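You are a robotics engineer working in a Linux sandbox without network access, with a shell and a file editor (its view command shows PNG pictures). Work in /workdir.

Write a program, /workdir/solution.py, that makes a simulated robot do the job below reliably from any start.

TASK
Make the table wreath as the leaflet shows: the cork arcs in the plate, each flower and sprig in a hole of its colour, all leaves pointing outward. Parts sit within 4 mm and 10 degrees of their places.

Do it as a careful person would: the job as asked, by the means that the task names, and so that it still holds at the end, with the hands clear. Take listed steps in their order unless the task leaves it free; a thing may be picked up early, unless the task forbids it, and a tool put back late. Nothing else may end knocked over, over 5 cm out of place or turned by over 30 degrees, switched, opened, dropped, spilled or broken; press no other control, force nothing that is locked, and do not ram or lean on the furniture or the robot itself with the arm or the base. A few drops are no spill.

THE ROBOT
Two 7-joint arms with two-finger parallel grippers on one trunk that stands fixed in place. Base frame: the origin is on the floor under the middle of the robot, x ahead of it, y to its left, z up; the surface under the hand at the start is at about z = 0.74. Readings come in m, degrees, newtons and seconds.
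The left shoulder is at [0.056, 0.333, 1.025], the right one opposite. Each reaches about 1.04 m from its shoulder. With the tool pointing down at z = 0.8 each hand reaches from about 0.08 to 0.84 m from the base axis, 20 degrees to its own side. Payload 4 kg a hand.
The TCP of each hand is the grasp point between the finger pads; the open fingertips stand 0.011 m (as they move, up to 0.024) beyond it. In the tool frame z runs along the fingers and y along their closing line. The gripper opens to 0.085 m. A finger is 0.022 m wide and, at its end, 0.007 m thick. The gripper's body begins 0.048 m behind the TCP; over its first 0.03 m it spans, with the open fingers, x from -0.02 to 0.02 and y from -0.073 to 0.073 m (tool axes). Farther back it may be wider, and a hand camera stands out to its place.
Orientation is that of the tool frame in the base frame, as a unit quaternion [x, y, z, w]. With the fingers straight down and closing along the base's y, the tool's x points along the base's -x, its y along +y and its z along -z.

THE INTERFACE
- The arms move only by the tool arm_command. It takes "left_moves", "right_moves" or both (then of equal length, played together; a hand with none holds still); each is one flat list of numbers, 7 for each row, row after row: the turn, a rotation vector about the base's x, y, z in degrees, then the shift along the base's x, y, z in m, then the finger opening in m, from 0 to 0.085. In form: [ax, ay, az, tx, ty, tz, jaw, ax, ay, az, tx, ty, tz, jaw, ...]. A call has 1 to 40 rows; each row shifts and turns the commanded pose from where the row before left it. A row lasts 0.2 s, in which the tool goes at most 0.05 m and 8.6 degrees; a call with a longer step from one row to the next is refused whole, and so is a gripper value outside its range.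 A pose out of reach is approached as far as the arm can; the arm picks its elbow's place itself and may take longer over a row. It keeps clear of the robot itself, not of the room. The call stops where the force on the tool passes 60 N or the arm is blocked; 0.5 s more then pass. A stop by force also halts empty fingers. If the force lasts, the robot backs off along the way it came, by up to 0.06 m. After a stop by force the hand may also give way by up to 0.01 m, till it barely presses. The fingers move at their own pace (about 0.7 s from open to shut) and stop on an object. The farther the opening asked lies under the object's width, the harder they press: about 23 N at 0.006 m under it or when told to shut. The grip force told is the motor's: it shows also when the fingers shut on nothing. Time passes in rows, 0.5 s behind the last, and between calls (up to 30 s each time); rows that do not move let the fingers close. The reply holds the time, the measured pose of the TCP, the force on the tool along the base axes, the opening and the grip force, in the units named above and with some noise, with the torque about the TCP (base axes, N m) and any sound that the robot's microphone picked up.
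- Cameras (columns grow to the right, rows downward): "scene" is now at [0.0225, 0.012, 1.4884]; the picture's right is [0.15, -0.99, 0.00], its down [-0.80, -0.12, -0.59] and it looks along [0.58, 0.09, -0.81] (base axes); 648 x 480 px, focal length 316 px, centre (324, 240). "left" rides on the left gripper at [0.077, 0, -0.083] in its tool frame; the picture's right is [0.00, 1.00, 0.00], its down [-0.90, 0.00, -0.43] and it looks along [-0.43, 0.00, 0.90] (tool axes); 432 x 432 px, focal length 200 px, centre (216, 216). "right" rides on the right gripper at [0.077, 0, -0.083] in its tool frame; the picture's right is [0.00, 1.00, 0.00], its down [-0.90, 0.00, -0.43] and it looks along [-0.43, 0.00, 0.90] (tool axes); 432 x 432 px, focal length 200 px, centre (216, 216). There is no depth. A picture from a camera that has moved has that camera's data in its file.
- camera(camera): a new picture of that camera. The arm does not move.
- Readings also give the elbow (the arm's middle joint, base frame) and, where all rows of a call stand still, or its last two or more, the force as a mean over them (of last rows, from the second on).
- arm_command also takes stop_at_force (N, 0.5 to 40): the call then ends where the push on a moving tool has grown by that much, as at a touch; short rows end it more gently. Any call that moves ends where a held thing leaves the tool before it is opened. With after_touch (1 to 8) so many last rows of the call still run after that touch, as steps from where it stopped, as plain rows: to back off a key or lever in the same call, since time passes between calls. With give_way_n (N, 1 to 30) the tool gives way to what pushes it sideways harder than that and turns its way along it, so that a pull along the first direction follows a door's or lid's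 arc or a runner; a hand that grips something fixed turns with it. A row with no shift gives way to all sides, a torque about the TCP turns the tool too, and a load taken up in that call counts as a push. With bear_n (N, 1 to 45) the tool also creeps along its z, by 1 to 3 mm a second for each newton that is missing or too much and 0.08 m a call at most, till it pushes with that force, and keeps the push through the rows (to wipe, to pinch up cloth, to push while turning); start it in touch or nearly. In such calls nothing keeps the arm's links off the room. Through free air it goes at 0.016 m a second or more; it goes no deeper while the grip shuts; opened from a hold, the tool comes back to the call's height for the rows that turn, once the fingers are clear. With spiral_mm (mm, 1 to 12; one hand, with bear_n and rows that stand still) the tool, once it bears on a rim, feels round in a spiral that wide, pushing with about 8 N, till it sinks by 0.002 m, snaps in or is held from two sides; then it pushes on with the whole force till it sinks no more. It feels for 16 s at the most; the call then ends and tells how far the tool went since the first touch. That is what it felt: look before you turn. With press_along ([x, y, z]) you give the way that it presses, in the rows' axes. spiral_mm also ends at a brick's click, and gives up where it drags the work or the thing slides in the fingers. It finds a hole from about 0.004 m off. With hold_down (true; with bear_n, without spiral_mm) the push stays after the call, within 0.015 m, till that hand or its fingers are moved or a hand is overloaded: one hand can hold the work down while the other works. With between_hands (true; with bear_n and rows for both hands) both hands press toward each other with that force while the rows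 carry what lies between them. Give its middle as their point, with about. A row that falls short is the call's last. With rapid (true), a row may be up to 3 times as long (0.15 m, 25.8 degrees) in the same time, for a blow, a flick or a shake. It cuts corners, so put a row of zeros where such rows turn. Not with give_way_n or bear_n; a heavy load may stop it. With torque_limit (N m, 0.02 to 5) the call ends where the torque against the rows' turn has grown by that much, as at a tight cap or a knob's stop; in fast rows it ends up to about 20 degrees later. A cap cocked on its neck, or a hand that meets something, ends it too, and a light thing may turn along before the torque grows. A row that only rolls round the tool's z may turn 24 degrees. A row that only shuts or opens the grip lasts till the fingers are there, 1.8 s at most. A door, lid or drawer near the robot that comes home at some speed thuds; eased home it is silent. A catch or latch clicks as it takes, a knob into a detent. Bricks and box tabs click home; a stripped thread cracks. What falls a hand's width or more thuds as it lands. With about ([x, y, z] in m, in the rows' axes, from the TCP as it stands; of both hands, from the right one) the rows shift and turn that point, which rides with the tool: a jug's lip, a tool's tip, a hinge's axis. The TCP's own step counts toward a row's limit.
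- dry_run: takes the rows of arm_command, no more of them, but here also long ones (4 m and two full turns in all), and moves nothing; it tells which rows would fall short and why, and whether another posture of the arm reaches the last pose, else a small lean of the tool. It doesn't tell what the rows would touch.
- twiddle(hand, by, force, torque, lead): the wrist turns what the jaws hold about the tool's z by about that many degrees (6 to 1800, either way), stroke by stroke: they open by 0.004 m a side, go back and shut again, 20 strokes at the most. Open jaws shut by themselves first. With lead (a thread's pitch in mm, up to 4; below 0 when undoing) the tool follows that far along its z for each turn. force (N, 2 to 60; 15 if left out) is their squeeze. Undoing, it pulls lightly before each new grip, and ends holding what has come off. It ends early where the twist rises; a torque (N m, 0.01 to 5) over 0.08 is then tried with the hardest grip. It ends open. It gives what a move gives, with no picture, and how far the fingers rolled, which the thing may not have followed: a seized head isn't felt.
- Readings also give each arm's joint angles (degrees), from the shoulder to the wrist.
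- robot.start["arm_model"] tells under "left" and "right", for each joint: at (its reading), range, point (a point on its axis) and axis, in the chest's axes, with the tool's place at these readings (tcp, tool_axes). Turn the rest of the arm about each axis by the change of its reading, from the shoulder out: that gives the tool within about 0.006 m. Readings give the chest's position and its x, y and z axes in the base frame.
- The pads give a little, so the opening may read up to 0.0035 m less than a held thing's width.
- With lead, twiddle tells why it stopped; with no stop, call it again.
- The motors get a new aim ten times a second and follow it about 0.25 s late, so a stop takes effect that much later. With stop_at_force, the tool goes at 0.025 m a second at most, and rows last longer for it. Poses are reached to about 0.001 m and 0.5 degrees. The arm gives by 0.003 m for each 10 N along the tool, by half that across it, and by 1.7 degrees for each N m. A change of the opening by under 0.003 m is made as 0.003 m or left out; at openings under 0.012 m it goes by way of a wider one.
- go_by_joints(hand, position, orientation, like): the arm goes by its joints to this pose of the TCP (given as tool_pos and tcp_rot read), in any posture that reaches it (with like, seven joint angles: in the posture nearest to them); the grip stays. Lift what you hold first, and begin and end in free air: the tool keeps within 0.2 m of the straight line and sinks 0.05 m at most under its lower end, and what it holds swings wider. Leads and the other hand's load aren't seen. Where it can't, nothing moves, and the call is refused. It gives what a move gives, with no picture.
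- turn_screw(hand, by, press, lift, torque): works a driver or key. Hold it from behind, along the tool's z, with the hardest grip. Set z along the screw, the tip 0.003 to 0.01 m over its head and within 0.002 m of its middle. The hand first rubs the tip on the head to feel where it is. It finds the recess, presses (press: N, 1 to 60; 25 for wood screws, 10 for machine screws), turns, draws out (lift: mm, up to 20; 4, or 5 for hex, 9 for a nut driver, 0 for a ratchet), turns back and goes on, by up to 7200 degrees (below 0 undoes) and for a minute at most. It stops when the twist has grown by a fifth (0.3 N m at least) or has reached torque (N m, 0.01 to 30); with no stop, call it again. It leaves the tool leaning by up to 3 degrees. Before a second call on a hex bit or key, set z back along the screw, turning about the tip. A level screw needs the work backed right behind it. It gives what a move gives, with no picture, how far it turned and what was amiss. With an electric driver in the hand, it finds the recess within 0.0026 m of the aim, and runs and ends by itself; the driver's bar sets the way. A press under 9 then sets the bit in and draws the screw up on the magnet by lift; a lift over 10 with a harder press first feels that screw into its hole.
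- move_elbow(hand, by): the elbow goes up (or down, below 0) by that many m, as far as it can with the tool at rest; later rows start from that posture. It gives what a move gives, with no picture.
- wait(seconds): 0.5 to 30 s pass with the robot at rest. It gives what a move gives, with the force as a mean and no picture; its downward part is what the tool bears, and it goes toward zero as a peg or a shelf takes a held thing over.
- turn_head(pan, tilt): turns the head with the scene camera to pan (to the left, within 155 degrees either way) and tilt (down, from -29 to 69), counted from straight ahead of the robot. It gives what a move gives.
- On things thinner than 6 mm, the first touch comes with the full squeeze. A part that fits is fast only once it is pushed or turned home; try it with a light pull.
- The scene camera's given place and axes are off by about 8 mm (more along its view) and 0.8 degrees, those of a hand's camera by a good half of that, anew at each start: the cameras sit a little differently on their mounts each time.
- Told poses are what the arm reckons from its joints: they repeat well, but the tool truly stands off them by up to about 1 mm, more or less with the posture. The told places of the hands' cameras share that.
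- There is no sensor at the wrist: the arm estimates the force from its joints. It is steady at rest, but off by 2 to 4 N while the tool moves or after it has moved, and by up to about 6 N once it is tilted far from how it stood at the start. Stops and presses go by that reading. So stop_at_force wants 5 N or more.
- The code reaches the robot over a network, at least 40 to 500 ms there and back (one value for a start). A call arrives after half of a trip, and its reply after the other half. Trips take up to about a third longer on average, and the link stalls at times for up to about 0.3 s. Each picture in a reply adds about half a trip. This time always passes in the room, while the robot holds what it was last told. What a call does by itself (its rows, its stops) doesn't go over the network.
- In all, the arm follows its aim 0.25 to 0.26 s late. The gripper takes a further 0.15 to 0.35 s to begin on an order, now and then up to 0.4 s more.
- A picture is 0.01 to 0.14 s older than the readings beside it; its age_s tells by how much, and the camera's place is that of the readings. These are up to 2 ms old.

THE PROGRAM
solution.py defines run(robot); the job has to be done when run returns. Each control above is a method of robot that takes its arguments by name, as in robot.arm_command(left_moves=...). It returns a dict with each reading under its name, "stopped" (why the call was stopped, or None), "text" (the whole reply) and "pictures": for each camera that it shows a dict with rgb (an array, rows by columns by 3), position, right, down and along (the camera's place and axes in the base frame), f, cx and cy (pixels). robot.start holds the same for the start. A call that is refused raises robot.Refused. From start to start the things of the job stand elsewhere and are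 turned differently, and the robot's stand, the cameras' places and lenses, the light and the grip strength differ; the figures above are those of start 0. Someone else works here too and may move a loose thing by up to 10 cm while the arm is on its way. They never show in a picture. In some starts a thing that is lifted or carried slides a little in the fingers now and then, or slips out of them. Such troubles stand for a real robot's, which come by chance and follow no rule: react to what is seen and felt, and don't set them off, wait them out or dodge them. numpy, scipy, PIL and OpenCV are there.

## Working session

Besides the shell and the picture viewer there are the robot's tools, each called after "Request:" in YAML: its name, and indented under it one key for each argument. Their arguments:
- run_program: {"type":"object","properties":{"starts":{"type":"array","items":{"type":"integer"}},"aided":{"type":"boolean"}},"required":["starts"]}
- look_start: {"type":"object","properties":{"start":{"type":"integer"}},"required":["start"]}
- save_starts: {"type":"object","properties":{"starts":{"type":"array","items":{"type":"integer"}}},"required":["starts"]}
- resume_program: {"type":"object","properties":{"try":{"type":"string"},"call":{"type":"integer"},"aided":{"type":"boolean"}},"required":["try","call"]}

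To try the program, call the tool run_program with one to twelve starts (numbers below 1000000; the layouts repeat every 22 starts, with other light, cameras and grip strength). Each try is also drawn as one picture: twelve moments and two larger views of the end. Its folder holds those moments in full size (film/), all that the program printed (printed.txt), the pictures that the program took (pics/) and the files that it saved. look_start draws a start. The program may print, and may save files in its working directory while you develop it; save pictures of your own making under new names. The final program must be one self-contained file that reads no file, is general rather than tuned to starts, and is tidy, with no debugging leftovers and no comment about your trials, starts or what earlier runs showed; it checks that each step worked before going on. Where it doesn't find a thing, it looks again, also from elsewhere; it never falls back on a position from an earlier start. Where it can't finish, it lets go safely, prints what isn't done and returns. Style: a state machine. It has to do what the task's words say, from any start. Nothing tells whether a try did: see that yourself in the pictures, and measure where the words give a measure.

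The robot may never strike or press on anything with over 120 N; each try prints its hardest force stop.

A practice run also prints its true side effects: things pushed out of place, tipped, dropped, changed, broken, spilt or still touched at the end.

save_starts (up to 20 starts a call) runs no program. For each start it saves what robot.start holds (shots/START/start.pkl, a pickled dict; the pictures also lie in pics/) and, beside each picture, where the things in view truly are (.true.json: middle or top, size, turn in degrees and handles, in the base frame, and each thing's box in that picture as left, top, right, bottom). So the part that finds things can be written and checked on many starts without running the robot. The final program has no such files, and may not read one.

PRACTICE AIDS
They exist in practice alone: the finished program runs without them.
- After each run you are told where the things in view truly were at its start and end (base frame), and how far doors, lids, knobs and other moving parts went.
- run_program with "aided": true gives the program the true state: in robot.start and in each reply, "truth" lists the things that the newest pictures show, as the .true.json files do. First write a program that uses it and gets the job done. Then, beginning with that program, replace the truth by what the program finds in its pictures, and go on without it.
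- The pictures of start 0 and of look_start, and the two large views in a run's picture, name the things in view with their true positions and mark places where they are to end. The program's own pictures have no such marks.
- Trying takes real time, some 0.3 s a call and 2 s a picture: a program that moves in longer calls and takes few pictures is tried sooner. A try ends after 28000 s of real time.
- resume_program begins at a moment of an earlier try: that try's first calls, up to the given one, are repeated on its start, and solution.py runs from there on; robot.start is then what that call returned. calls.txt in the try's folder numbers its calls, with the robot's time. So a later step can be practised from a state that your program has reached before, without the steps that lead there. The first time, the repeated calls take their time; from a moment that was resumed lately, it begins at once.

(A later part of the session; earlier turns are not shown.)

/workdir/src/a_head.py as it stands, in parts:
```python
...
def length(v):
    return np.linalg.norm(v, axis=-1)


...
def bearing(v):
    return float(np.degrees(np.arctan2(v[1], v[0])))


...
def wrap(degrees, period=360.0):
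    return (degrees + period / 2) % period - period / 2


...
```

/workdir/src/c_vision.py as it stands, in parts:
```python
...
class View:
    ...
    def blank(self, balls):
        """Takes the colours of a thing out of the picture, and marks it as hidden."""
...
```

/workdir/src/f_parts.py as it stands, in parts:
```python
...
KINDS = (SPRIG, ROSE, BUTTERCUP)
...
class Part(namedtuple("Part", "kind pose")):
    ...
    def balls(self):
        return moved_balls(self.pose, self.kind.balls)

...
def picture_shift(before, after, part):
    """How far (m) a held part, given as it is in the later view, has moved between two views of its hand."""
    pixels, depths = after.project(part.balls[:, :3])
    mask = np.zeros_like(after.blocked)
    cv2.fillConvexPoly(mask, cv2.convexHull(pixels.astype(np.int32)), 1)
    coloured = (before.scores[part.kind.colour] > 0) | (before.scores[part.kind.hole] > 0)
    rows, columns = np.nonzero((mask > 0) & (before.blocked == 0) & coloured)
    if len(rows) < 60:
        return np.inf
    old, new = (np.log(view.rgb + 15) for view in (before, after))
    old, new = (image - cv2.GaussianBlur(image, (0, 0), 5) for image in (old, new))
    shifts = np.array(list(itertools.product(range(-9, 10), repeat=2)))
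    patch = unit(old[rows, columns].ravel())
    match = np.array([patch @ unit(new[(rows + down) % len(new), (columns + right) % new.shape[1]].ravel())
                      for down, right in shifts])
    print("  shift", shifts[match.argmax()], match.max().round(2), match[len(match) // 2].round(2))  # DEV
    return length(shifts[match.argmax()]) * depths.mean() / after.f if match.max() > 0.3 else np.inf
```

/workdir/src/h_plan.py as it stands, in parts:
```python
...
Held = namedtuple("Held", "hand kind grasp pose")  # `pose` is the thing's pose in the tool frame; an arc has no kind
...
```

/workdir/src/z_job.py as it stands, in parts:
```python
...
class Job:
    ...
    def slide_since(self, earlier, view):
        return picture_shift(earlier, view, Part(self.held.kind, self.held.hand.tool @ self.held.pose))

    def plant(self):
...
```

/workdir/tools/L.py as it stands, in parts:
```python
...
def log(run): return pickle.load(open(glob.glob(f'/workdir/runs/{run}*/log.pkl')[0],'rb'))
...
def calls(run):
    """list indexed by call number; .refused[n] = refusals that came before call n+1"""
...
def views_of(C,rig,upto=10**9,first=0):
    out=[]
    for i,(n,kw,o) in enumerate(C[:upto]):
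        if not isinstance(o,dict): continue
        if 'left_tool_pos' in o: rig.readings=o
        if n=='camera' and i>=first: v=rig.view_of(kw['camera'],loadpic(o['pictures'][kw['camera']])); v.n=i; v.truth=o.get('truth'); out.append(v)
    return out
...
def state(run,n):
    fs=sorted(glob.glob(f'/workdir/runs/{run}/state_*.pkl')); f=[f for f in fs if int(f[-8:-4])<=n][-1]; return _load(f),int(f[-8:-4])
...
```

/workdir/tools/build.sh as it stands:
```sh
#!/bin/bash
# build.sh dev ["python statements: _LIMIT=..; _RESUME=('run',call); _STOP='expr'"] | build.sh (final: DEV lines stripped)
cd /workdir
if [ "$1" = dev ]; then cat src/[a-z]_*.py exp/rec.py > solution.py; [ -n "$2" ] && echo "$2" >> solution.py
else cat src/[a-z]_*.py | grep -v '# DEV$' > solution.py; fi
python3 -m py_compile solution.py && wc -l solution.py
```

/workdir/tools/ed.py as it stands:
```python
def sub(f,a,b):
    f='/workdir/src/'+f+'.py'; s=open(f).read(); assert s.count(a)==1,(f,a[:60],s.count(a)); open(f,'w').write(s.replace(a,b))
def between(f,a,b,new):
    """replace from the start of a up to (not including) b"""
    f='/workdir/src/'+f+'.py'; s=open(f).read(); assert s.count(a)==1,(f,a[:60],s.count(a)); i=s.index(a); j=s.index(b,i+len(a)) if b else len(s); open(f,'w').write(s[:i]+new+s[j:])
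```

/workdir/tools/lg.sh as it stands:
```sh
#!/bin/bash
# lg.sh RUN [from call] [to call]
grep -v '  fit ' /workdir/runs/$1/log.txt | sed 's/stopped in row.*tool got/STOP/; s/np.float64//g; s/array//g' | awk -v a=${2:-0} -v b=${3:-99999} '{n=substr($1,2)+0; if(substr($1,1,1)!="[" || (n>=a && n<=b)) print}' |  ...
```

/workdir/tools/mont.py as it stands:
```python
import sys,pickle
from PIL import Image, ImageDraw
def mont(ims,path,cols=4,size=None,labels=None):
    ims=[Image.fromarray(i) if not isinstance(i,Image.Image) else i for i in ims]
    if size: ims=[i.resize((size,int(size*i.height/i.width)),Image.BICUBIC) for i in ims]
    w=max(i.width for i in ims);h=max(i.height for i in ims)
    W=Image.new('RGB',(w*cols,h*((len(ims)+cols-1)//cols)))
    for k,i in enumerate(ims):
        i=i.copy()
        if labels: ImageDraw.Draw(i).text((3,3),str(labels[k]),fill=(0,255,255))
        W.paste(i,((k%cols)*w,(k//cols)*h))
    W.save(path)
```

```bash
cd /workdir && python3 - <<'E'
import sys; sys.path.insert(0,'tools')
from ed import *
sub('f_parts','''    rows, columns = np.nonzero((mask > 0) & (before.blocked == 0) & coloured)
    if len(rows) < 60:
        return np.inf
''','''    shown = (mask > 0) & (before.blocked == 0) & coloured
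    rows, columns = np.nonzero(shown & (after.blocked == 0))
    if len(rows) < max(60, shown.sum() / 4):
        print("  shift hidden", shown.sum(), len(rows))  # DEV
        return np.inf if shown.sum() < 60 else 0.0
''')
sub('f_parts','''    """How far (m) a held part, given as it is in the later view, has moved between two views of its hand."""''',
'''    """How far a held part, given as it is in the later view, is seen to have moved between two views of its hand."""''')
sub('z_job','''        return picture_shift(earlier, view, Part(self.held.kind, self.held.hand.tool @ self.held.pose))
''','''        part = Part(self.held.kind, self.held.hand.tool @ self.held.pose)
        for other in self.bench.planted.values():
            view.blank(other.balls[length(other.balls[:, :3] - view.eye) < length(part.middle - view.eye) - 0.02])
        return picture_shift(earlier, view, part)
''')
E
cat > tmp/slidetest.py <<'E'
import sys; sys.path.insert(0,'tools')
from L import *
import re
for run in sys.argv[1:]:
    C=calls(run); log=open(f'runs/{run}/log.txt').read().split('\n')
    helds=[]
    with open(f'runs/{run}/held.pkl','rb') as f:
        while True:
            try: helds.append(pickle.load(f))
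            except EOFError: break
    for k,l in enumerate(log):
        if ' over ' in l and 'slide' in l:
            n=int(l[1:].split()[0]); h=[x for x in helds if x['n']<n][-1]
            first=[i for i in range(h['n']+1,n) if C[i][0]=='camera'][0]
            try: j,_=state(run,n)
            except Exception: j,_=state('029_start44',982)
            vs=views_of(C,j.rig,n+1,first); kind={x.name:x for x in KINDS}[h['kind']]; hand=j.rig.hands[h['hand']]
            j.held=Held(hand,kind,None,h['prior'])
            print(n,h['kind'],l.split('slide')[1][:6],'|',log[k-1].split('shift')[-1][:30],'->',end='')
            j.slide_since(vs[0],vs[-1])
E
python3 tmp/slidetest.py 032_start44 029_start47 2>&1 | head -40
```

```text
1024 buttercup  inf l |  [ 0 -4] 0.14 0.08 ->  shift hidden 1060 0
1045 buttercup  inf l |  [-9 -4] 0.16 0.11 ->  shift hidden 1153 0
1066 buttercup  inf l |  [ 9 -9] 0.18 0.1 ->  shift hidden 1156 0
1103 buttercup  0.0 l |  [0 0] 0.37 0.37 ->  shift hidden 1256 147
1140 buttercup  0.0 l |  [0 0] 0.87 0.87 ->  shift [0 0] 0.87 0.87
1253 sprig  0.0 l |  [0 0] 0.89 0.89 ->  shift [0 0] 0.9 0.9
1317 rose  0.0 l |  [0 0] 0.93 0.93 ->  shift [0 0] 0.95 0.95
233 sprig  0.0 l |  [0 0] 0.89 0.89 ->  shift [0 0] 0.9 0.9
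266 sprig  0.0 l |  [0 0] 0.9 0.9 ->  shift [0 0] 0.87 0.87
315 sprig  0.0 l |  [0 0] 0.73 0.73 ->  shift [0 0] 0.76 0.76
362 sprig  0.0 l |  [0 0] 0.91 0.91 ->  shift [0 0] 0.91 0.91
396 sprig  0.0 l |  [0 0] 0.88 0.88 ->  shift [0 0] 0.88 0.88
438 sprig  0.0 l |  [0 0] 0.78 0.78 ->  shift [0 0] 0.81 0.81
485 sprig  0.0 l |  [0 0] 0.75 0.75 ->  shift [0 0] 0.72 0.72
522 sprig  0.0 l |  [0 0] 0.62 0.62 ->  shift [0 0] 0.6 0.6
575 rose  0.0 l |  [0 0] 0.96 0.96 ->  shift [0 0] 0.96 0.96
607 rose  0.0 l |  [0 0] 0.89 0.89 ->  shift [0 0] 0.89 0.89
639 rose  0.0 l |  [0 0] 0.92 0.92 ->  shift [0 0] 0.92 0.92
680 rose  0.0 l |  [0 0] 0.95 0.95 ->  shift [0 0] 0.95 0.95
716 buttercup  0.0 l |  [0 0] 0.88 0.88 ->  shift [0 0] 0.88 0.88
758 buttercup  0.0 l |  [0 0] 0.92 0.92 ->  shift [0 0] 0.92 0.92
796 buttercup  0.0 l |  [0 0] 0.94 0.94 ->  shift [0 0] 0.94 0.94
835 buttercup  0.0 l |  [0 0] 0.9 0.9 ->  shift [0 0] 0.9 0.9
```

```bash
cd /workdir && python3 tools/lint.py; tools/build.sh dev "_LIMIT=1900; _STOP='job.setbacks>30'"; rm -rf tmp/src_033; cp -r src tmp/src_033; df -h /workdir | tail -1
```

```text
UNDEFINED top end
UNDEFINED top depth
UNDEFINED top radius
UNDEFINED top z
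UNDEFINED top kind
2423 lines
2502 solution.py
/dev/vda        252G   14G   69G  17% /
```

Request:
run_program:
  starts: [66,71,68,74,77,83]
  aided: true

```text
start 66: the program ran to its end; ended at 1866 s after 855 calls; force stops 0; side effects: none; picture: runs/033_start66/film.png
truly, at the start (base frame, m): wreath plate middle [0.475, 0.125, 0.748], turned -90.0 degrees; cork arc middle [0.352, 0.307, 0.752], turned 3.0 degrees; cork arc middle [0.534, 0.328, 0.752], turned 5.0 degrees; cork arc middle [0.367, -0.073, 0.752], turned -1.0 degrees; cork arc middle [0.572, -0.075, 0.752], turned 174.0 degrees; paper rose middle [0.35, 0.57, 0.765], turned -159.0 degrees; paper buttercup middle [0.294, 0.186, 0.765], turned -125.0 degrees; paper buttercup middle [0.666, 0.192, 0.765], turned -14.0 degrees; paper rose middle [0.624, 0.588, 0.765], turned 127.0 degrees; paper buttercup middle [0.673, 0.422, 0.765], turned -81.0 degrees; paper rose middle [0.448, 0.566, 0.765], turned 152.0 degrees; paper rose middle [0.748, 0.498, 0.765], turned -18.0 degrees; paper buttercup middle [0.402, 0.362, 0.758], turned 173.0 degrees; leaf sprig middle [0.307, -0.179, 0.762], turned 43.0 degrees; leaf sprig middle [0.308, 0.058, 0.761], turned 62.0 degrees; leaf sprig middle [0.43, -0.171, 0.768], turned 90.0 degrees
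truly, at the end (base frame, m): wreath plate middle [0.475, 0.125, 0.748], turned -90.0 degrees; cork arc middle [0.413, 0.185, 0.76], turned 46.0 degrees; cork arc middle [0.534, 0.184, 0.76], turned -45.0 degrees; cork arc middle [0.414, 0.064, 0.76], turned 135.0 degrees; cork arc middle [0.534, 0.064, 0.76], turned -135.0 degrees; paper rose middle [0.421, 0.203, 0.778], turned 24.0 degrees; paper buttercup middle [0.456, 0.031, 0.778], turned -85.0 degrees; paper buttercup middle [0.492, 0.216, 0.778], turned 65.0 degrees; paper rose middle [0.526, 0.046, 0.778], turned 39.0 degrees; paper buttercup middle [0.566, 0.106, 0.778], turned 145.0 degrees; paper rose middle [0.552, 0.176, 0.778], turned 121.0 degrees; paper rose middle [0.396, 0.071, 0.778], turned -79.0 degrees; paper buttercup middle [0.381, 0.143, 0.778], turned -44.0 degrees; leaf sprig middle [0.498, 0.003, 0.775], turned -78.0 degrees; leaf sprig middle [0.448, 0.246, 0.775], turned 104.0 degrees; leaf sprig middle [0.37, 0.192, 0.775], turned 149.0 degrees
[264] inspect: the right hand can't get there | [266] inspect: the right hand can't get there | [279] plant: the sprig has slid in the fingers | [853] The wreath is made. real 1971

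start 71: the program ran to its end; ended at 1769 s after 841 calls; force stops 0; side effects: none; picture: runs/033_start71/film.png
truly, at the start (base frame, m): wreath plate middle [0.416, 0.132, 0.748], turned -90.0 degrees; cork arc middle [0.228, 0.133, 0.752], turned 91.0 degrees; cork arc middle [0.525, 0.309, 0.752], turned -1.0 degrees; cork arc middle [0.321, -0.074, 0.752], turned -169.0 degrees; cork arc middle [0.546, -0.061, 0.752], turned 177.0 degrees; paper rose middle [0.247, 0.504, 0.765], turned -177.0 degrees; paper buttercup middle [0.383, 0.506, 0.771], turned 114.0 degrees; paper buttercup middle [0.601, 0.448, 0.765], turned -157.0 degrees; paper rose middle [0.39, 0.334, 0.765], turned 29.0 degrees; paper buttercup middle [0.253, 0.578, 0.765], turned 164.0 degrees; paper rose middle [0.297, 0.353, 0.765], turned -160.0 degrees; paper rose middle [0.596, 0.556, 0.765], turned 1.0 degrees; paper buttercup middle [0.441, 0.581, 0.765], turned 88.0 degrees; leaf sprig middle [0.272, -0.15, 0.762], turned 14.0 degrees; leaf sprig middle [0.382, -0.295, 0.761], turned 74.0 degrees; leaf sprig middle [0.238, -0.274, 0.761], turned 91.0 degrees
truly, at the end (base frame, m): wreath plate middle [0.416, 0.132, 0.748], turned -90.0 degrees; cork arc middle [0.357, 0.071, 0.76], turned 135.0 degrees; cork arc middle [0.477, 0.192, 0.76], turned -44.0 degrees; cork arc middle [0.476, 0.071, 0.76], turned -135.0 degrees; cork arc middle [0.355, 0.191, 0.76], turned 45.0 degrees; paper rose middle [0.468, 0.053, 0.778], turned 32.0 degrees; paper buttercup middle [0.508, 0.113, 0.778], turned -16.0 degrees; paper buttercup middle [0.434, 0.224, 0.778], turned -168.0 degrees; paper rose middle [0.495, 0.184, 0.778], turned -31.0 degrees; paper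 buttercup middle [0.324, 0.15, 0.778], turned 30.0 degrees; paper rose middle [0.363, 0.209, 0.778], turned -146.0 degrees; paper rose middle [0.339, 0.079, 0.778], turned -79.0 degrees; paper buttercup middle [0.399, 0.039, 0.778], turned 47.0 degrees; leaf sprig middle [0.441, 0.011, 0.775], turned -78.0 degrees; leaf sprig middle [0.519, 0.063, 0.775], turned -34.0 degrees; leaf sprig middle [0.296, 0.106, 0.775], turned -167.0 degrees
[838] The wreath is made. real 1978

start 68: the program ran to its end; ended at 2202 s after 940 calls; force stops 0; side effects: none; picture: runs/033_start68/film.png
truly, at the start (base frame, m): wreath plate middle [0.521, 0.067, 0.748], turned -94.0 degrees; cork arc middle [0.407, 0.275, 0.752], turned -9.0 degrees; cork arc middle [0.615, 0.27, 0.752], turned 0.0 degrees; cork arc middle [0.415, -0.128, 0.752], turned 177.0 degrees; cork arc middle [0.617, -0.116, 0.752], turned 179.0 degrees; paper rose middle [0.505, 0.522, 0.765], turned 1.0 degrees; paper buttercup middle [0.56, 0.337, 0.765], turned 96.0 degrees; paper buttercup middle [0.588, 0.553, 0.765], turned 43.0 degrees; paper rose middle [0.701, 0.196, 0.765], turned -98.0 degrees; paper buttercup middle [0.341, 0.428, 0.765], turned -19.0 degrees; paper rose middle [0.348, 0.118, 0.765], turned -99.0 degrees; paper rose middle [0.679, 0.548, 0.765], turned -113.0 degrees; paper buttercup middle [0.388, 0.535, 0.765], turned 9.0 degrees; leaf sprig middle [0.407, -0.226, 0.768], turned 90.0 degrees; leaf sprig middle [0.43, -0.359, 0.761], turned -155.0 degrees; leaf sprig middle [0.776, -0.282, 0.761], turned -138.0 degrees
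truly, at the end (base frame, m): wreath plate middle [0.521, 0.067, 0.748], turned -94.0 degrees; cork arc middle [0.464, 0.132, 0.76], turned 41.0 degrees; cork arc middle [0.585, 0.123, 0.76], turned -49.0 degrees; cork arc middle [0.457, 0.012, 0.76], turned 131.0 degrees; cork arc middle [0.577, 0.003, 0.76], turned -139.0 degrees; paper rose middle [0.473, 0.149, 0.778], turned -171.0 degrees; paper buttercup middle [0.43, 0.092, 0.778], turned 48.0 degrees; paper buttercup middle [0.496, -0.023, 0.778], turned 94.0 degrees; paper rose middle [0.44, 0.021, 0.778], turned -160.0 degrees; paper buttercup middle [0.613, 0.042, 0.778], turned 13.0 degrees; paper rose middle [0.602, 0.113, 0.778], turned -63.0 degrees; paper rose middle [0.568, -0.015, 0.778], turned 85.0 degrees; paper buttercup middle [0.546, 0.158, 0.778], turned -41.0 degrees; leaf sprig middle [0.446, -0.03, 0.775], turned -127.0 degrees; leaf sprig middle [0.595, 0.165, 0.775], turned 54.0 degrees; leaf sprig middle [0.423, 0.143, 0.775], turned 142.0 degrees
[673] fetch_part: the buttercup is not where it was | [694] inspect: the right hand can't get there | [700] inspect: the right hand can't get there | [752] inspect: the thing has left the fingers | [940] The wreath is made. real 2282

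start 74: the program ran to its end; ended at 1986 s after 862 calls; force stops 0; side effects: none; picture: runs/033_start74/film.png
truly, at the start (base frame, m): wreath plate middle [0.481, 0.07, 0.748], turned -87.0 degrees; cork arc middle [0.384, 0.277, 0.752], turned 1.0 degrees; cork arc middle [0.598, 0.277, 0.752], turned 3.0 degrees; cork arc middle [0.352, -0.12, 0.752], turned 177.0 degrees; cork arc middle [0.553, -0.115, 0.752], turned 177.0 degrees; paper rose middle [0.358, 0.456, 0.771], turned 90.0 degrees; paper buttercup middle [0.398, 0.526, 0.765], turned 4.0 degrees; paper buttercup middle [0.342, 0.329, 0.759], turned 7.0 degrees; paper rose middle [0.329, 0.54, 0.765], turned -165.0 degrees; paper buttercup middle [0.279, 0.433, 0.765], turned -30.0 degrees; paper rose middle [0.469, 0.538, 0.765], turned 55.0 degrees; paper rose middle [0.713, 0.413, 0.765], turned -67.0 degrees; paper buttercup middle [0.643, 0.525, 0.765], turned 31.0 degrees; leaf sprig middle [0.422, -0.217, 0.762], turned -136.0 degrees; leaf sprig middle [0.334, -0.36, 0.761], turned -154.0 degrees; leaf sprig middle [0.705, -0.208, 0.761], turned 117.0 degrees
truly, at the end (base frame, m): wreath plate middle [0.481, 0.07, 0.748], turned -87.0 degrees; cork arc middle [0.417, 0.126, 0.76], turned 48.0 degrees; cork arc middle [0.537, 0.132, 0.76], turned -42.0 degrees; cork arc middle [0.424, 0.005, 0.76], turned 139.0 degrees; cork arc middle [0.543, 0.012, 0.76], turned -132.0 degrees; paper rose middle [0.556, 0.125, 0.778], turned 15.0 degrees; paper buttercup middle [0.387, 0.083, 0.778], turned -118.0 degrees; paper buttercup middle [0.572, 0.056, 0.778], turned 28.0 degrees; paper rose middle [0.536, -0.006, 0.778], turned 21.0 degrees; paper buttercup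 middle [0.493, 0.162, 0.778], turned -42.0 degrees; paper rose middle [0.406, 0.012, 0.778], turned 1.0 degrees; paper rose middle [0.424, 0.144, 0.778], turned 140.0 degrees; paper buttercup middle [0.467, -0.025, 0.778], turned -9.0 degrees; leaf sprig middle [0.542, 0.175, 0.775], turned 62.0 degrees; leaf sprig middle [0.373, 0.131, 0.775], turned 153.0 degrees; leaf sprig middle [0.448, 0.188, 0.775], turned 108.0 degrees
[859] The wreath is made. real 1997

start 77: the program ran to its end; ended at 1854 s after 867 calls; force stops 0; side effects: none; picture: runs/033_start77/film.png
truly, at the start (base frame, m): wreath plate middle [0.543, 0.016, 0.748], turned -92.0 degrees; cork arc middle [0.434, 0.218, 0.752], turned 0.0 degrees; cork arc middle [0.659, 0.195, 0.752], turned -2.0 degrees; cork arc middle [0.425, -0.17, 0.752], turned -180.0 degrees; cork arc middle [0.61, -0.173, 0.752], turned 179.0 degrees; paper rose middle [0.522, 0.47, 0.765], turned 115.0 degrees; paper buttercup middle [0.345, 0.396, 0.765], turned -144.0 degrees; paper buttercup middle [0.388, 0.268, 0.763], turned 155.0 degrees; paper rose middle [0.346, 0.465, 0.765], turned 83.0 degrees; paper buttercup middle [0.762, 0.339, 0.765], turned -42.0 degrees; paper rose middle [0.585, 0.268, 0.765], turned 176.0 degrees; paper rose middle [0.427, 0.497, 0.765], turned -158.0 degrees; paper buttercup middle [0.704, 0.47, 0.765], turned 126.0 degrees; leaf sprig middle [0.333, -0.002, 0.761], turned -98.0 degrees; leaf sprig middle [0.39, -0.436, 0.761], turned 9.0 degrees; leaf sprig middle [0.405, -0.258, 0.754], turned 9.0 degrees
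truly, at the end (base frame, m): wreath plate middle [0.543, 0.016, 0.748], turned -92.0 degrees; cork arc middle [0.605, 0.074, 0.76], turned -47.0 degrees; cork arc middle [0.485, 0.079, 0.76], turned 42.0 degrees; cork arc middle [0.6, -0.046, 0.76], turned -137.0 degrees; cork arc middle [0.481, -0.041, 0.76], turned 133.0 degrees; paper rose middle [0.494, 0.097, 0.778], turned -36.0 degrees; paper buttercup middle [0.634, -0.005, 0.778], turned 101.0 degrees; paper buttercup middle [0.565, 0.108, 0.778], turned -50.0 degrees; paper rose middle [0.464, -0.032, 0.778], turned -13.0 degrees; paper buttercup middle [0.451, 0.039, 0.778], turned -179.0 degrees; paper rose middle [0.623, 0.066, 0.778], turned -160.0 degrees; paper rose middle [0.591, -0.063, 0.778], turned -175.0 degrees; paper buttercup middle [0.522, -0.074, 0.778], turned 83.0 degrees; leaf sprig middle [0.562, -0.105, 0.775], turned -79.0 degrees; leaf sprig middle [0.472, -0.083, 0.775], turned -125.0 degrees; leaf sprig middle [0.665, 0.037, 0.775], turned 11.0 degrees
[866] The wreath is made. real 1909

start 83: the program ran to its end; ended at 2393 s after 974 calls; force stops 0; side effects: none; picture: runs/033_start83/film.png
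truly, at the start (base frame, m): wreath plate middle [0.623, -0.083, 0.748], turned -89.0 degrees; cork arc middle [0.511, 0.103, 0.752], turned 5.0 degrees; cork arc middle [0.735, 0.125, 0.752], turned -7.0 degrees; cork arc middle [0.437, -0.192, 0.752], turned -86.0 degrees; cork arc middle [0.806, -0.252, 0.752], turned 95.0 degrees; paper rose middle [0.428, 0.306, 0.765], turned -61.0 degrees; paper buttercup middle [0.696, 0.377, 0.765], turned -168.0 degrees; paper buttercup middle [0.858, 0.229, 0.765], turned 140.0 degrees; paper rose middle [0.58, 0.383, 0.765], turned -157.0 degrees; paper buttercup middle [0.533, 0.162, 0.765], turned 111.0 degrees; paper rose middle [0.844, 0.317, 0.765], turned 139.0 degrees; paper rose middle [0.463, 0.383, 0.765], turned 148.0 degrees; paper buttercup middle [0.608, 0.185, 0.765], turned 6.0 degrees; leaf sprig middle [0.472, -0.346, 0.756], turned 80.0 degrees; leaf sprig middle [0.433, -0.521, 0.761], turned -78.0 degrees; leaf sprig middle [0.548, -0.294, 0.761], turned -34.0 degrees
truly, at the end (base frame, m): wreath plate middle [0.623, -0.083, 0.748], turned -89.0 degrees; cork arc middle [0.563, -0.023, 0.76], turned 46.0 degrees; cork arc middle [0.683, -0.022, 0.76], turned -44.0 degrees; cork arc middle [0.686, -0.142, 0.76], turned -134.0 degrees; cork arc middle [0.564, -0.143, 0.76], turned 136.0 degrees; paper rose middle [0.678, -0.16, 0.778], turned -112.0 degrees; paper buttercup middle [0.607, -0.174, 0.778], turned 175.0 degrees; paper buttercup middle [0.532, -0.065, 0.778], turned 52.0 degrees; paper rose middle [0.571, -0.004, 0.778], turned 146.0 degrees; paper buttercup middle [0.717, -0.099, 0.778], turned -31.0 degrees; paper rose middle [0.701, -0.03, 0.778], turned 104.0 degrees; paper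 rose middle [0.547, -0.135, 0.778], turned 97.0 degrees; paper buttercup middle [0.641, 0.009, 0.778], turned 81.0 degrees; leaf sprig middle [0.557, -0.186, 0.775], turned -121.0 degrees; leaf sprig middle [0.651, -0.203, 0.775], turned -77.0 degrees; leaf sprig middle [0.521, -0.015, 0.775], turned 146.0 degrees
[970] The wreath is made. real 2392
```

```bash
cd /workdir; cat > tools/score.py <<'E'
import sys; sys.path.insert(0,'tools')
from L import *
for run in sys.argv[1:]:
    c=calls(run); cams=[o['truth'] for n,kw,o in c if n=='camera' and o.get('truth')][-6:]
    T={}
    for tr in cams:
        for t in tr:
            k=[k for k in T if k[0]==t['name'] and length(np.array(k[1])-t['centre'])<0.01]
            for x in k: del T[x]
            T[(t['name'],tuple(t['centre']))]=t
    T=list(T.values()); pl=[t for t in T if 'plate' in t['name']][0]; C=np.array(pl['centre']); out={}
    for t in T:
        d=np.array(t['centre'])-C; r=length(d[:2]); a=bearing(d)-pl['yaw']
        if 'arc' in t['name']: out.setdefault('arc',[]).append((round(r*1000-85.3,1),round(np.radians(wrap(a-45,90))*r*1000,1),round(wrap(t['yaw']-pl['yaw']-45,90))))
        if 'rose' in t['name']: out.setdefault('rose',[]).append((round(r*1000-94,1),round(np.radians(wrap(a-33.75,90))*r*1000,1),t['centre'][2],t['tilt']))
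        if 'butter' in t['name']: out.setdefault('but',[]).append((round(r*1000-94,1),round(np.radians(wrap(a-78.75,90))*r*1000,1),t['centre'][2],t['tilt']))
        if 'sprig' in t['name']: out.setdefault('sprig',[]).append((round(wrap(t['yaw']-pl['yaw']-(11.25+45*round((a-11.25)/45))),1),t['centre'][2],t['tilt']))
    A={k:np.array(v) for k,v in out.items()}
    print(run,{k:len(v) for k,v in A.items()},'arc',np.abs(A['arc']).max(0),'flower',np.abs(np.vstack([A['rose'],A['but']])).max(0),'sprig twist',A['sprig'][:,0],'z,tilt',A['sprig'][:,1:].max(0))
E
python3 tools/score.py 033_start66 033_start71 033_start68 033_start74 033_start77 033_start83; for r in 66 68; do W=200 tools/lg.sh 033_start$r | grep -B4 -A1 "can't get there" | grep -v 'shift\|File\|^  \|lead\|aside\| fit ' | head -24; done
```

```text
033_start66 {'arc': 4, 'rose': 4, 'but': 4, 'sprig': 3} arc [1.9 1.4 1. ] flower [1.9   1.6   0.778 0.   ] sprig twist [0.8 2.8 2.8] z,tilt [0.775 4.   ]
033_start71 {'arc': 4, 'rose': 4, 'but': 4, 'sprig': 3} arc [0.4 1.4 1. ] flower [0.6   1.5   0.778 0.   ] sprig twist [ 0.8 -0.2  1.8] z,tilt [0.775 4.   ]
033_start68 {'arc': 4, 'rose': 4, 'but': 4, 'sprig': 3} arc [1.2 0.5 0. ] flower [1.3   1.    0.778 0.   ] sprig twist [ 0.8  1.8 -0.2] z,tilt [0.775 4.   ]
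033_start74 {'arc': 4, 'rose': 4, 'but': 4, 'sprig': 3} arc [1.8 1.6 1. ] flower [2.    1.6   0.778 0.   ] sprig twist [2.8 3.8 3.8] z,tilt [0.775 4.   ]
033_start77 {'arc': 4, 'rose': 4, 'but': 4, 'sprig': 3} arc [1.1 0.6 1. ] flower [1.6   1.3   0.778 0.   ] sprig twist [1.8 0.8 1.8] z,tilt [0.775 4.   ]
033_start83 {'arc': 4, 'rose': 4, 'but': 4, 'sprig': 3} arc [1.2 1.5 0. ] flower [1.9   2.3   0.778 0.   ] sprig twist [ 1.8  0.8 -1.2] z,tilt [0.775 4.   ]
[264 t614 r668] trying another way: no clear way for the right hand
[264 t614 r668] trying another way: no clear way for the right hand
[264 t614 r668] trying another way: no clear way for the right hand
[264 t614 r669] trying another way: no clear way for the right hand
[264 t614 r669] inspect: the right hand can't get there
[264 t614 r669] inspect
[266 t622 r678] trying another way: no clear way for the right hand
[266 t622 r678] trying another way: no clear way for the right hand
[266 t622 r678] trying another way: no clear way for the right hand
[266 t622 r678] trying another way: no clear way for the right hand
[266 t622 r678] inspect: the right hand can't get there
[266 t622 r679] inspect
[694 t1637 r1762] trying another way: no clear way for the right hand
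[694 t1637 r1762] trying another way: no clear way for the right hand
[694 t1637 r1762] trying another way: no clear way for the right hand
[694 t1637 r1762] trying another way: no clear way for the right hand
[694 t1637 r1762] inspect: the right hand can't get there
[694 t1637 r1763] inspect
[700 t1651 r1780] trying another way: no clear way for the right hand
[700 t1651 r1780] trying another way: no clear way for the right hand
[700 t1651 r1780] trying another way: no clear way for the right hand
[700 t1651 r1780] trying another way: no clear way for the right hand
[700 t1651 r1780] inspect: the right hand can't get there
[700 t1651 r1781] inspect
```

Request:
run_program:
  starts: [67,69,70,72,73,75]
  aided: true

```text
start 67: the program ran to its end; ended at 1988 s after 834 calls; force stops 0; side effects: none; picture: runs/034_start67/film.png
truly, at the start (base frame, m): wreath plate middle [0.501, -0.011, 0.748], turned 178.0 degrees; cork arc middle [0.453, 0.208, 0.752], turned -2.0 degrees; cork arc middle [0.665, 0.17, 0.752], turned 0.0 degrees; cork arc middle [0.464, -0.218, 0.752], turned 171.0 degrees; cork arc middle [0.734, -0.228, 0.752], turned 168.0 degrees; paper rose middle [0.754, 0.263, 0.765], turned 84.0 degrees; paper buttercup middle [0.497, 0.435, 0.765], turned -52.0 degrees; paper buttercup middle [0.665, 0.241, 0.765], turned 0.0 degrees; paper rose middle [0.4, 0.304, 0.765], turned -152.0 degrees; paper buttercup middle [0.734, 0.416, 0.765], turned -71.0 degrees; paper rose middle [0.599, 0.238, 0.765], turned -11.0 degrees; paper rose middle [0.638, 0.432, 0.765], turned 134.0 degrees; paper buttercup middle [0.696, -0.048, 0.765], turned 14.0 degrees; leaf sprig middle [0.457, -0.326, 0.768], turned 90.0 degrees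; leaf sprig middle [0.532, -0.446, 0.761], turned -168.0 degrees; leaf sprig middle [0.391, -0.426, 0.761], turned 72.0 degrees
truly, at the end (base frame, m): wreath plate middle [0.501, -0.011, 0.748], turned 178.0 degrees; cork arc middle [0.438, -0.07, 0.76], turned 133.0 degrees; cork arc middle [0.441, 0.051, 0.76], turned 44.0 degrees; cork arc middle [0.559, -0.073, 0.76], turned -137.0 degrees; cork arc middle [0.562, 0.046, 0.76], turned -47.0 degrees; paper rose middle [0.42, -0.061, 0.778], turned 18.0 degrees; paper buttercup middle [0.408, 0.01, 0.778], turned -73.0 degrees; paper buttercup middle [0.522, 0.079, 0.778], turned 70.0 degrees; paper rose middle [0.45, 0.069, 0.778], turned 78.0 degrees; paper buttercup middle [0.478, -0.104, 0.778], turned -134.0 degrees; paper rose middle [0.58, 0.038, 0.778], turned 24.0 degrees; paper rose middle [0.551, -0.091, 0.778], turned 1.0 degrees; paper buttercup middle [0.593, -0.033, 0.778], turned 55.0 degrees; leaf sprig middle [0.428, -0.112, 0.775], turned -127.0 degrees; leaf sprig middle [0.572, 0.089, 0.775], turned 56.0 degrees; leaf sprig middle [0.399, 0.061, 0.775], turned 145.0 degrees
[833] The wreath is made. real 1865

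start 69: the program ran to its end; ended at 1981 s after 818 calls; force stops 0; side effects: none; picture: runs/034_start69/film.png
truly, at the start (base frame, m): wreath plate middle [0.533, -0.09, 0.748], turned 177.0 degrees; cork arc middle [0.383, 0.102, 0.752], turned -6.0 degrees; cork arc middle [0.587, 0.126, 0.752], turned 4.0 degrees; cork arc middle [0.375, -0.27, 0.752], turned -180.0 degrees; cork arc middle [0.565, -0.27, 0.752], turned -180.0 degrees; paper rose middle [0.339, 0.376, 0.765], turned 158.0 degrees; paper buttercup middle [0.289, 0.201, 0.765], turned -36.0 degrees; paper buttercup middle [0.658, 0.293, 0.765], turned 133.0 degrees; paper rose middle [0.417, 0.378, 0.765], turned 127.0 degrees; paper buttercup middle [0.677, 0.223, 0.765], turned -132.0 degrees; paper rose middle [0.536, 0.388, 0.765], turned 84.0 degrees; paper rose middle [0.752, 0.224, 0.765], turned 81.0 degrees; paper buttercup middle [0.59, 0.185, 0.753], turned 61.0 degrees; leaf sprig middle [0.288, -0.357, 0.761], turned -86.0 degrees; leaf sprig middle [0.382, -0.471, 0.768], turned -91.0 degrees; leaf sprig middle [0.263, -0.466, 0.745], turned 162.0 degrees
truly, at the end (base frame, m): wreath plate middle [0.533, -0.09, 0.748], turned 177.0 degrees; cork arc middle [0.598, -0.033, 0.76], turned -48.0 degrees; cork arc middle [0.471, -0.147, 0.76], turned 132.0 degrees; cork arc middle [0.476, -0.027, 0.76], turned 42.0 degrees; cork arc middle [0.591, -0.153, 0.76], turned -138.0 degrees; paper rose middle [0.583, -0.17, 0.778], turned 132.0 degrees; paper buttercup middle [0.626, -0.112, 0.778], turned -90.0 degrees; paper buttercup middle [0.511, -0.181, 0.778], turned 167.0 degrees; paper rose middle [0.454, -0.139, 0.778], turned 54.0 degrees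; paper buttercup middle [0.558, 0.002, 0.778], turned -146.0 degrees; paper rose middle [0.484, -0.009, 0.778], turned -55.0 degrees; paper rose middle [0.615, -0.042, 0.778], turned 44.0 degrees; paper buttercup middle [0.441, -0.067, 0.778], turned 61.0 degrees; leaf sprig middle [0.514, 0.032, 0.775], turned 99.0 degrees; leaf sprig middle [0.634, -0.163, 0.775], turned -35.0 degrees; leaf sprig middle [0.656, -0.073, 0.775], turned 8.0 degrees
[817] The wreath is made. real 1969

start 70: the program ran to its end; ended at 2125 s after 892 calls; force stops 0; side effects: none; picture: runs/034_start70/film.png
truly, at the start (base frame, m): wreath plate middle [0.473, -0.032, 0.748], turned 1.0 degrees; cork arc middle [0.428, 0.142, 0.752], turned 0.0 degrees; cork arc middle [0.692, 0.174, 0.752], turned -3.0 degrees; cork arc middle [0.403, -0.222, 0.752], turned 176.0 degrees; cork arc middle [0.604, -0.216, 0.752], turned -173.0 degrees; paper rose middle [0.408, 0.356, 0.771], turned 90.0 degrees; paper buttercup middle [0.346, 0.428, 0.765], turned 138.0 degrees; paper rose middle [0.436, 0.433, 0.765], turned 20.0 degrees; paper buttercup middle [0.556, 0.165, 0.765], turned -37.0 degrees; paper rose middle [0.346, 0.3, 0.765], turned 174.0 degrees; paper rose middle [0.595, 0.426, 0.765], turned 109.0 degrees; paper buttercup middle [0.8, 0.287, 0.765], turned 44.0 degrees; leaf sprig middle [0.329, -0.331, 0.761], turned -63.0 degrees; leaf sprig middle [0.34, -0.467, 0.761], turned -73.0 degrees; leaf sprig middle [0.516, -0.31, 0.753], turned 17.0 degrees; leaf sprig middle [0.514, -0.478, 0.755], turned -160.0 degrees
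truly, at the end (base frame, m): wreath plate middle [0.473, -0.032, 0.748], turned 1.0 degrees; cork arc middle [0.533, 0.029, 0.76], turned -44.0 degrees; cork arc middle [0.413, 0.026, 0.76], turned 46.0 degrees; cork arc middle [0.415, -0.095, 0.76], turned 136.0 degrees; cork arc middle [0.535, -0.093, 0.76], turned -135.0 degrees; paper rose middle [0.551, 0.021, 0.778], turned 35.0 degrees; paper buttercup middle [0.457, -0.126, 0.778], turned -30.0 degrees; paper buttercup middle [0.567, -0.051, 0.778], turned 67.0 degrees; paper rose middle [0.527, -0.111, 0.778], turned -106.0 degrees; paper buttercup middle [0.49, 0.059, 0.778], turned -13.0 degrees; paper rose middle [0.421, 0.044, 0.778], turned 80.0 degrees; paper rose middle [0.396, -0.087, 0.778], turned 120.0 degrees; paper buttercup middle [0.382, -0.016, 0.778], turned -21.0 degrees; leaf sprig middle [0.54, 0.071, 0.775], turned 58.0 degrees; leaf sprig middle [0.594, -0.006, 0.775], turned 13.0 degrees; leaf sprig middle [0.448, 0.088, 0.775], turned 103.0 degrees
[203] plant: the sprig has slid in the fingers | [343] plant: the sprig has slid in the fingers | [662] fetch_part: the rose does not lie as it seemed to | [890] The wreath is made. real 2118

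start 72: the program ran to its end; ended at 1873 s after 828 calls; force stops 0; side effects: none; picture: runs/034_start72/film.png
truly, at the start (base frame, m): wreath plate middle [0.492, 0.082, 0.748], turned -90.0 degrees; cork arc middle [0.376, 0.26, 0.752], turned 3.0 degrees; cork arc middle [0.565, 0.27, 0.752], turned 0.0 degrees; cork arc middle [0.364, -0.111, 0.752], turned 165.0 degrees; cork arc middle [0.578, -0.109, 0.752], turned 179.0 degrees; paper rose middle [0.281, 0.498, 0.765], turned -115.0 degrees; paper buttercup middle [0.592, 0.341, 0.765], turned 93.0 degrees; paper buttercup middle [0.619, 0.52, 0.765], turned -85.0 degrees; paper rose middle [0.452, 0.343, 0.765], turned -150.0 degrees; paper buttercup middle [0.509, 0.518, 0.765], turned 165.0 degrees; paper rose middle [0.283, 0.412, 0.765], turned -44.0 degrees; paper rose middle [0.69, 0.41, 0.765], turned 59.0 degrees; paper buttercup middle [0.367, 0.528, 0.765], turned -82.0 degrees; leaf sprig middle [0.528, -0.398, 0.761], turned -9.0 degrees; leaf sprig middle [0.33, -0.353, 0.761], turned -146.0 degrees; leaf sprig middle [0.34, -0.204, 0.761], turned -129.0 degrees
truly, at the end (base frame, m): wreath plate middle [0.492, 0.082, 0.748], turned -90.0 degrees; cork arc middle [0.433, 0.144, 0.76], turned 45.0 degrees; cork arc middle [0.554, 0.142, 0.76], turned -46.0 degrees; cork arc middle [0.432, 0.022, 0.76], turned 135.0 degrees; cork arc middle [0.552, 0.022, 0.76], turned -136.0 degrees; paper rose middle [0.545, 0.005, 0.778], turned 80.0 degrees; paper buttercup middle [0.513, 0.174, 0.778], turned 160.0 degrees; paper buttercup middle [0.585, 0.064, 0.778], turned 158.0 degrees; paper rose middle [0.572, 0.133, 0.778], turned -114.0 degrees; paper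 buttercup middle [0.401, 0.102, 0.778], turned 143.0 degrees; paper rose middle [0.414, 0.03, 0.778], turned -128.0 degrees; paper rose middle [0.441, 0.161, 0.778], turned -1.0 degrees; paper buttercup middle [0.474, -0.01, 0.778], turned -123.0 degrees; leaf sprig middle [0.372, 0.058, 0.775], turned -168.0 degrees; leaf sprig middle [0.614, 0.104, 0.775], turned 10.0 degrees; leaf sprig middle [0.469, 0.204, 0.775], turned 103.0 degrees
[826] The wreath is made. real 1867

start 73: the program ran to its end; ended at 1982 s after 868 calls; force stops 0; side effects: none; picture: runs/034_start73/film.png
truly, at the start (base frame, m): wreath plate middle [0.555, 0.127, 0.748], turned -88.0 degrees; cork arc middle [0.425, 0.32, 0.752], turned 0.0 degrees; cork arc middle [0.617, 0.327, 0.752], turned -167.0 degrees; cork arc middle [0.402, -0.072, 0.752], turned 178.0 degrees; cork arc middle [0.627, -0.055, 0.752], turned -178.0 degrees; paper rose middle [0.349, 0.55, 0.765], turned -156.0 degrees; paper buttercup middle [0.384, 0.231, 0.765], turned 68.0 degrees; paper buttercup middle [0.355, 0.398, 0.765], turned -21.0 degrees; paper rose middle [0.414, 0.588, 0.765], turned 176.0 degrees; paper buttercup middle [0.501, 0.548, 0.765], turned -3.0 degrees; paper rose middle [0.621, 0.588, 0.765], turned 138.0 degrees; paper rose middle [0.707, 0.51, 0.765], turned 163.0 degrees; paper buttercup middle [0.81, 0.4, 0.765], turned 82.0 degrees; leaf sprig middle [0.321, -0.32, 0.761], turned -86.0 degrees; leaf sprig middle [0.766, -0.206, 0.761], turned -105.0 degrees; leaf sprig middle [0.482, -0.176, 0.768], turned 90.0 degrees
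truly, at the end (base frame, m): wreath plate middle [0.555, 0.127, 0.748], turned -88.0 degrees; cork arc middle [0.612, 0.189, 0.76], turned -42.0 degrees; cork arc middle [0.618, 0.068, 0.76], turned -133.0 degrees; cork arc middle [0.498, 0.063, 0.76], turned 138.0 degrees; cork arc middle [0.491, 0.184, 0.76], turned 47.0 degrees; paper rose middle [0.48, 0.07, 0.778], turned 112.0 degrees; paper buttercup middle [0.542, 0.033, 0.778], turned 12.0 degrees; paper buttercup middle [0.569, 0.218, 0.778], turned -54.0 degrees; paper rose middle [0.611, 0.05, 0.778], turned 7.0 degrees; paper buttercup middle [0.461, 0.14, 0.778], turned 173.0 degrees; paper rose middle [0.498, 0.202, 0.778], turned 65.0 degrees; paper rose middle [0.631, 0.182, 0.778], turned 54.0 degrees; paper buttercup middle [0.649, 0.111, 0.778], turned -13.0 degrees; leaf sprig middle [0.436, 0.094, 0.775], turned -162.0 degrees; leaf sprig middle [0.524, 0.246, 0.775], turned 106.0 degrees; leaf sprig middle [0.618, 0.232, 0.775], turned 59.0 degrees
[485] fetch_part: the sprig does not lie as it seemed to | [703] fetch_part: the fingers did not get round the crown | [813] fetch_part: the buttercup is not where it was | [866] The wreath is made. real 2017

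start 75: the program ran to its end; ended at 1877 s after 851 calls; force stops 0; side effects: none; picture: runs/034_start75/film.png
truly, at the start (base frame, m): wreath plate middle [0.524, -0.029, 0.748], turned -5.0 degrees; cork arc middle [0.376, 0.167, 0.752], turned 1.0 degrees; cork arc middle [0.559, 0.163, 0.752], turned -2.0 degrees; cork arc middle [0.352, -0.233, 0.752], turned 170.0 degrees; cork arc middle [0.585, -0.216, 0.752], turned -179.0 degrees; paper rose middle [0.496, 0.234, 0.765], turned -92.0 degrees; paper buttercup middle [0.3, 0.277, 0.765], turned -37.0 degrees; paper buttercup middle [0.327, 0.426, 0.765], turned 30.0 degrees; paper rose middle [0.433, 0.284, 0.771], turned -90.0 degrees; paper buttercup middle [0.471, 0.427, 0.765], turned 36.0 degrees; paper rose middle [0.346, 0.025, 0.765], turned -33.0 degrees; paper rose middle [0.542, 0.395, 0.765], turned -127.0 degrees; paper buttercup middle [0.753, 0.35, 0.765], turned 0.0 degrees; leaf sprig middle [0.295, -0.095, 0.761], turned -38.0 degrees; leaf sprig middle [0.364, -0.464, 0.761], turned -94.0 degrees; leaf sprig middle [0.459, -0.498, 0.761], turned 7.0 degrees
truly, at the end (base frame, m): wreath plate middle [0.524, -0.029, 0.748], turned -5.0 degrees; cork arc middle [0.469, 0.037, 0.76], turned 40.0 degrees; cork arc middle [0.588, 0.025, 0.76], turned -50.0 degrees; cork arc middle [0.458, -0.085, 0.76], turned 130.0 degrees; cork arc middle [0.578, -0.093, 0.76], turned -140.0 degrees; paper rose middle [0.478, 0.054, 0.778], turned -154.0 degrees; paper buttercup middle [0.614, -0.055, 0.778], turned -113.0 degrees; paper buttercup middle [0.497, -0.12, 0.778], turned 165.0 degrees; paper rose middle [0.44, -0.075, 0.778], turned -128.0 degrees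; paper buttercup middle [0.433, -0.002, 0.778], turned -4.0 degrees; paper rose middle [0.605, 0.015, 0.778], turned -15.0 degrees; paper rose middle [0.569, -0.111, 0.778], turned 154.0 degrees; paper buttercup middle [0.549, 0.061, 0.778], turned -29.0 degrees; leaf sprig middle [0.428, 0.049, 0.775], turned 139.0 degrees; leaf sprig middle [0.446, -0.126, 0.775], turned -128.0 degrees; leaf sprig middle [0.537, -0.151, 0.775], turned -83.0 degrees
[847] The wreath is made. real 1751
```

```bash
cd /workdir; python3 tools/score.py 034_start67 034_start69 034_start70 034_start72 034_start73 034_start75; for r in 67 69 70 72 73 75; do echo $r; grep examine runs/034_start$r/log.txt | tail -16 | grep sprig | sed 's/.*examine//' | awk '{printf "%s | ", $0}' | sed 's/sprig//g; s/TRUE \[[^]]*\] {[^}]*}//g; s/\[0\.[0-9 ]*0\.[0-9 ]*\] \[/[/g' | cut -c1-420; echo; done
```

```text
034_start67 {'arc': 4, 'rose': 4, 'but': 4, 'sprig': 3} arc [1.8 1.6 1. ] flower [1.8   1.3   0.778 0.   ] sprig twist [-1.2  1.8  0.8] z,tilt [0.775 4.   ]
034_start69 {'arc': 4, 'rose': 4, 'but': 4, 'sprig': 3} arc [1.2 1.1 0. ] flower [1.6   2.1   0.778 0.   ] sprig twist [ 0.8  1.8 -0.2] z,tilt [0.775 4.   ]
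034_start70 {'arc': 4, 'rose': 4, 'but': 4, 'sprig': 3} arc [1.8 2.  1. ] flower [1.9   2.    0.778 0.   ] sprig twist [0.8 0.8 0.8] z,tilt [0.775 3.   ]
034_start72 {'arc': 4, 'rose': 4, 'but': 4, 'sprig': 3} arc [1.  2.1 1. ] flower [0.9   2.6   0.778 0.   ] sprig twist [ 0.8 -1.2  1.8] z,tilt [0.775 4.   ]
034_start73 {'arc': 4, 'rose': 4, 'but': 4, 'sprig': 3} arc [1.1 2.  1. ] flower [1.9   2.4   0.778 0.   ] sprig twist [4.8 2.8 0.8] z,tilt [0.775 4.   ]
034_start75 {'arc': 4, 'rose': 4, 'but': 4, 'sprig': 3} arc [1.6 0.5 0. ] flower [1.8   1.2   0.778 0.   ] sprig twist [-2.2  0.8  0.8] z,tilt [0.775 3.   ]
67
 (1, 0)  [0.  2.7 1.3] 0.0 4.6  |  (3, 0)  [-0.9 -2.2 -0.9] 1.0 1.4  |  (2, 2)  [-0.9 -0.5  1.2] -1.5 3.7  twist -1.2 |  (3, 2)  [ 0.7 -1.3  0.3] 0.4 3.1  |  (0, 2)  [-0.   0.7  1.4] 1.3 3.8  twist 1.8 |  (1, 2)  [0.3 1.7 2.3] 0.6 5.0  twist 0.8 |  (0, 0)  [ 0.2 -0.4 -0.2] 1.5 1.7  |  (2, 0)  [-1.8  1.1  1.2] 2.8 2.1  | 

69
 (3, 0)  [-1.6 -2.1 -0.7] -0.3 1.7  |  (2, 2)  [-1.7 -0.7  1.8] -0.9 5.8  |  (1, 0)  [-0.   1.5  0.5] -0.7 3.3  twist 0.8 |  (0, 2)  [0.5 0.8 0. ] 0.5 2.5  |  (3, 2)  [-0.6 -1.8  0.5] -0.1 3.1  twist 1.8 |  (1, 2)  [-1.4  1.8  1.8] 0.6 5.2  |  (2, 0)  [-2.5  1.8  0.6] 1.3 3.8  |  (0, 0)  [-0.3 -0.5 -0.1] -1.2 1.9  twist -0.2 | 

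70
 (1, 0)  [0.1 2.8 0.9] 1.1 4.3  twist 0.8 |  (0, 2)  [0.5 1.4 0.6] 0.9 3.1  twist 0.8 |  (3, 0)  [-2.8  1.  -0.9] -1.6 1.0  |  (1, 2)  [-0.2  1.8  1.3] 1.6 4.1  |  (2, 0)  [-2.2  0.3  0.4] 2.4 2.6  |  (0, 0)  [2.  1.3 0.5] 0.2 2.2  twist 0.8 |  (3, 2)  [-0.5  0.2 -0.3] 1.6 2.2  |  (2, 2)  [-0.7 -0.2 -0.9] -0.1 1.2  | 

72
 (0, 2)  [0.8 1.4 0.6] 0.6 3.6  |  (1, 0)  [2.2 2.  0.2] 1.4 3.4  twist 1.8 |  (2, 2)  [-0.3  0.2  0.8] -1.0 3.9  |  (1, 2)  [-0.6  1.   1.1] 0.4 4.4  |  (3, 0)  [-0.8 -0.1 -1. ] -1.5 1.6  |  (0, 0)  [ 0.3 -0.6 -0.3] -1.5 1.9  twist -1.2 |  (2, 0)  [-1.1  2.1 -0.1] -0.3 2.7  twist 0.8 |  (3, 2)  [ 1.1  0.  -0.7] -0.2 2.5  | 

73
 (2, 2)  [-0.3 -1.1 -0.1] 0.9 2.8  |  (0, 2)  [0.6 1.2 1.8] 1.0 4.3  twist 0.8 |  (0, 0)  [ 1.3  0.9 -1. ] 0.7 1.3  |  (1, 0)  [ 0.8  1.5 -0.8] 0.5 1.5  twist 2.8 |  (3, 0)  [-2.   0.2 -0.7] 0.6 1.8  |  (1, 2)  [-0.8  1.8  0.9] 2.4 4.1  |  (2, 0)  [-1.7  0.2 -1.2] 3.7 2.0  twist 4.8 |  (3, 2)  [ 0.1  0.3 -0.4] 1.0 2.4  | 

75
 (1, 0)  [-0.3  2.7  2.1] -1.7 4.7  |  (1, 2)  [-0.7  2.7  1.7] -2.6 4.6  twist -2.2 |  (0, 2)  [0.  0.6 1.1] 0.0 3.4  |  (2, 0)  [-1.3  2.4  0. ] 0.4 2.7  |  (0, 0)  [-0.3 -0.4  0.3] 0.1 1.6  |  (2, 2)  [-1.4  0.6  0.4] -0.4 3.2  twist 0.8 |  (3, 2)  [ 0.2 -0.9  0.3] 0.0 2.4  |  (3, 0)  [-1.3 -1.1  0. ] 0.1 1.8  twist 0.8 | 
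```

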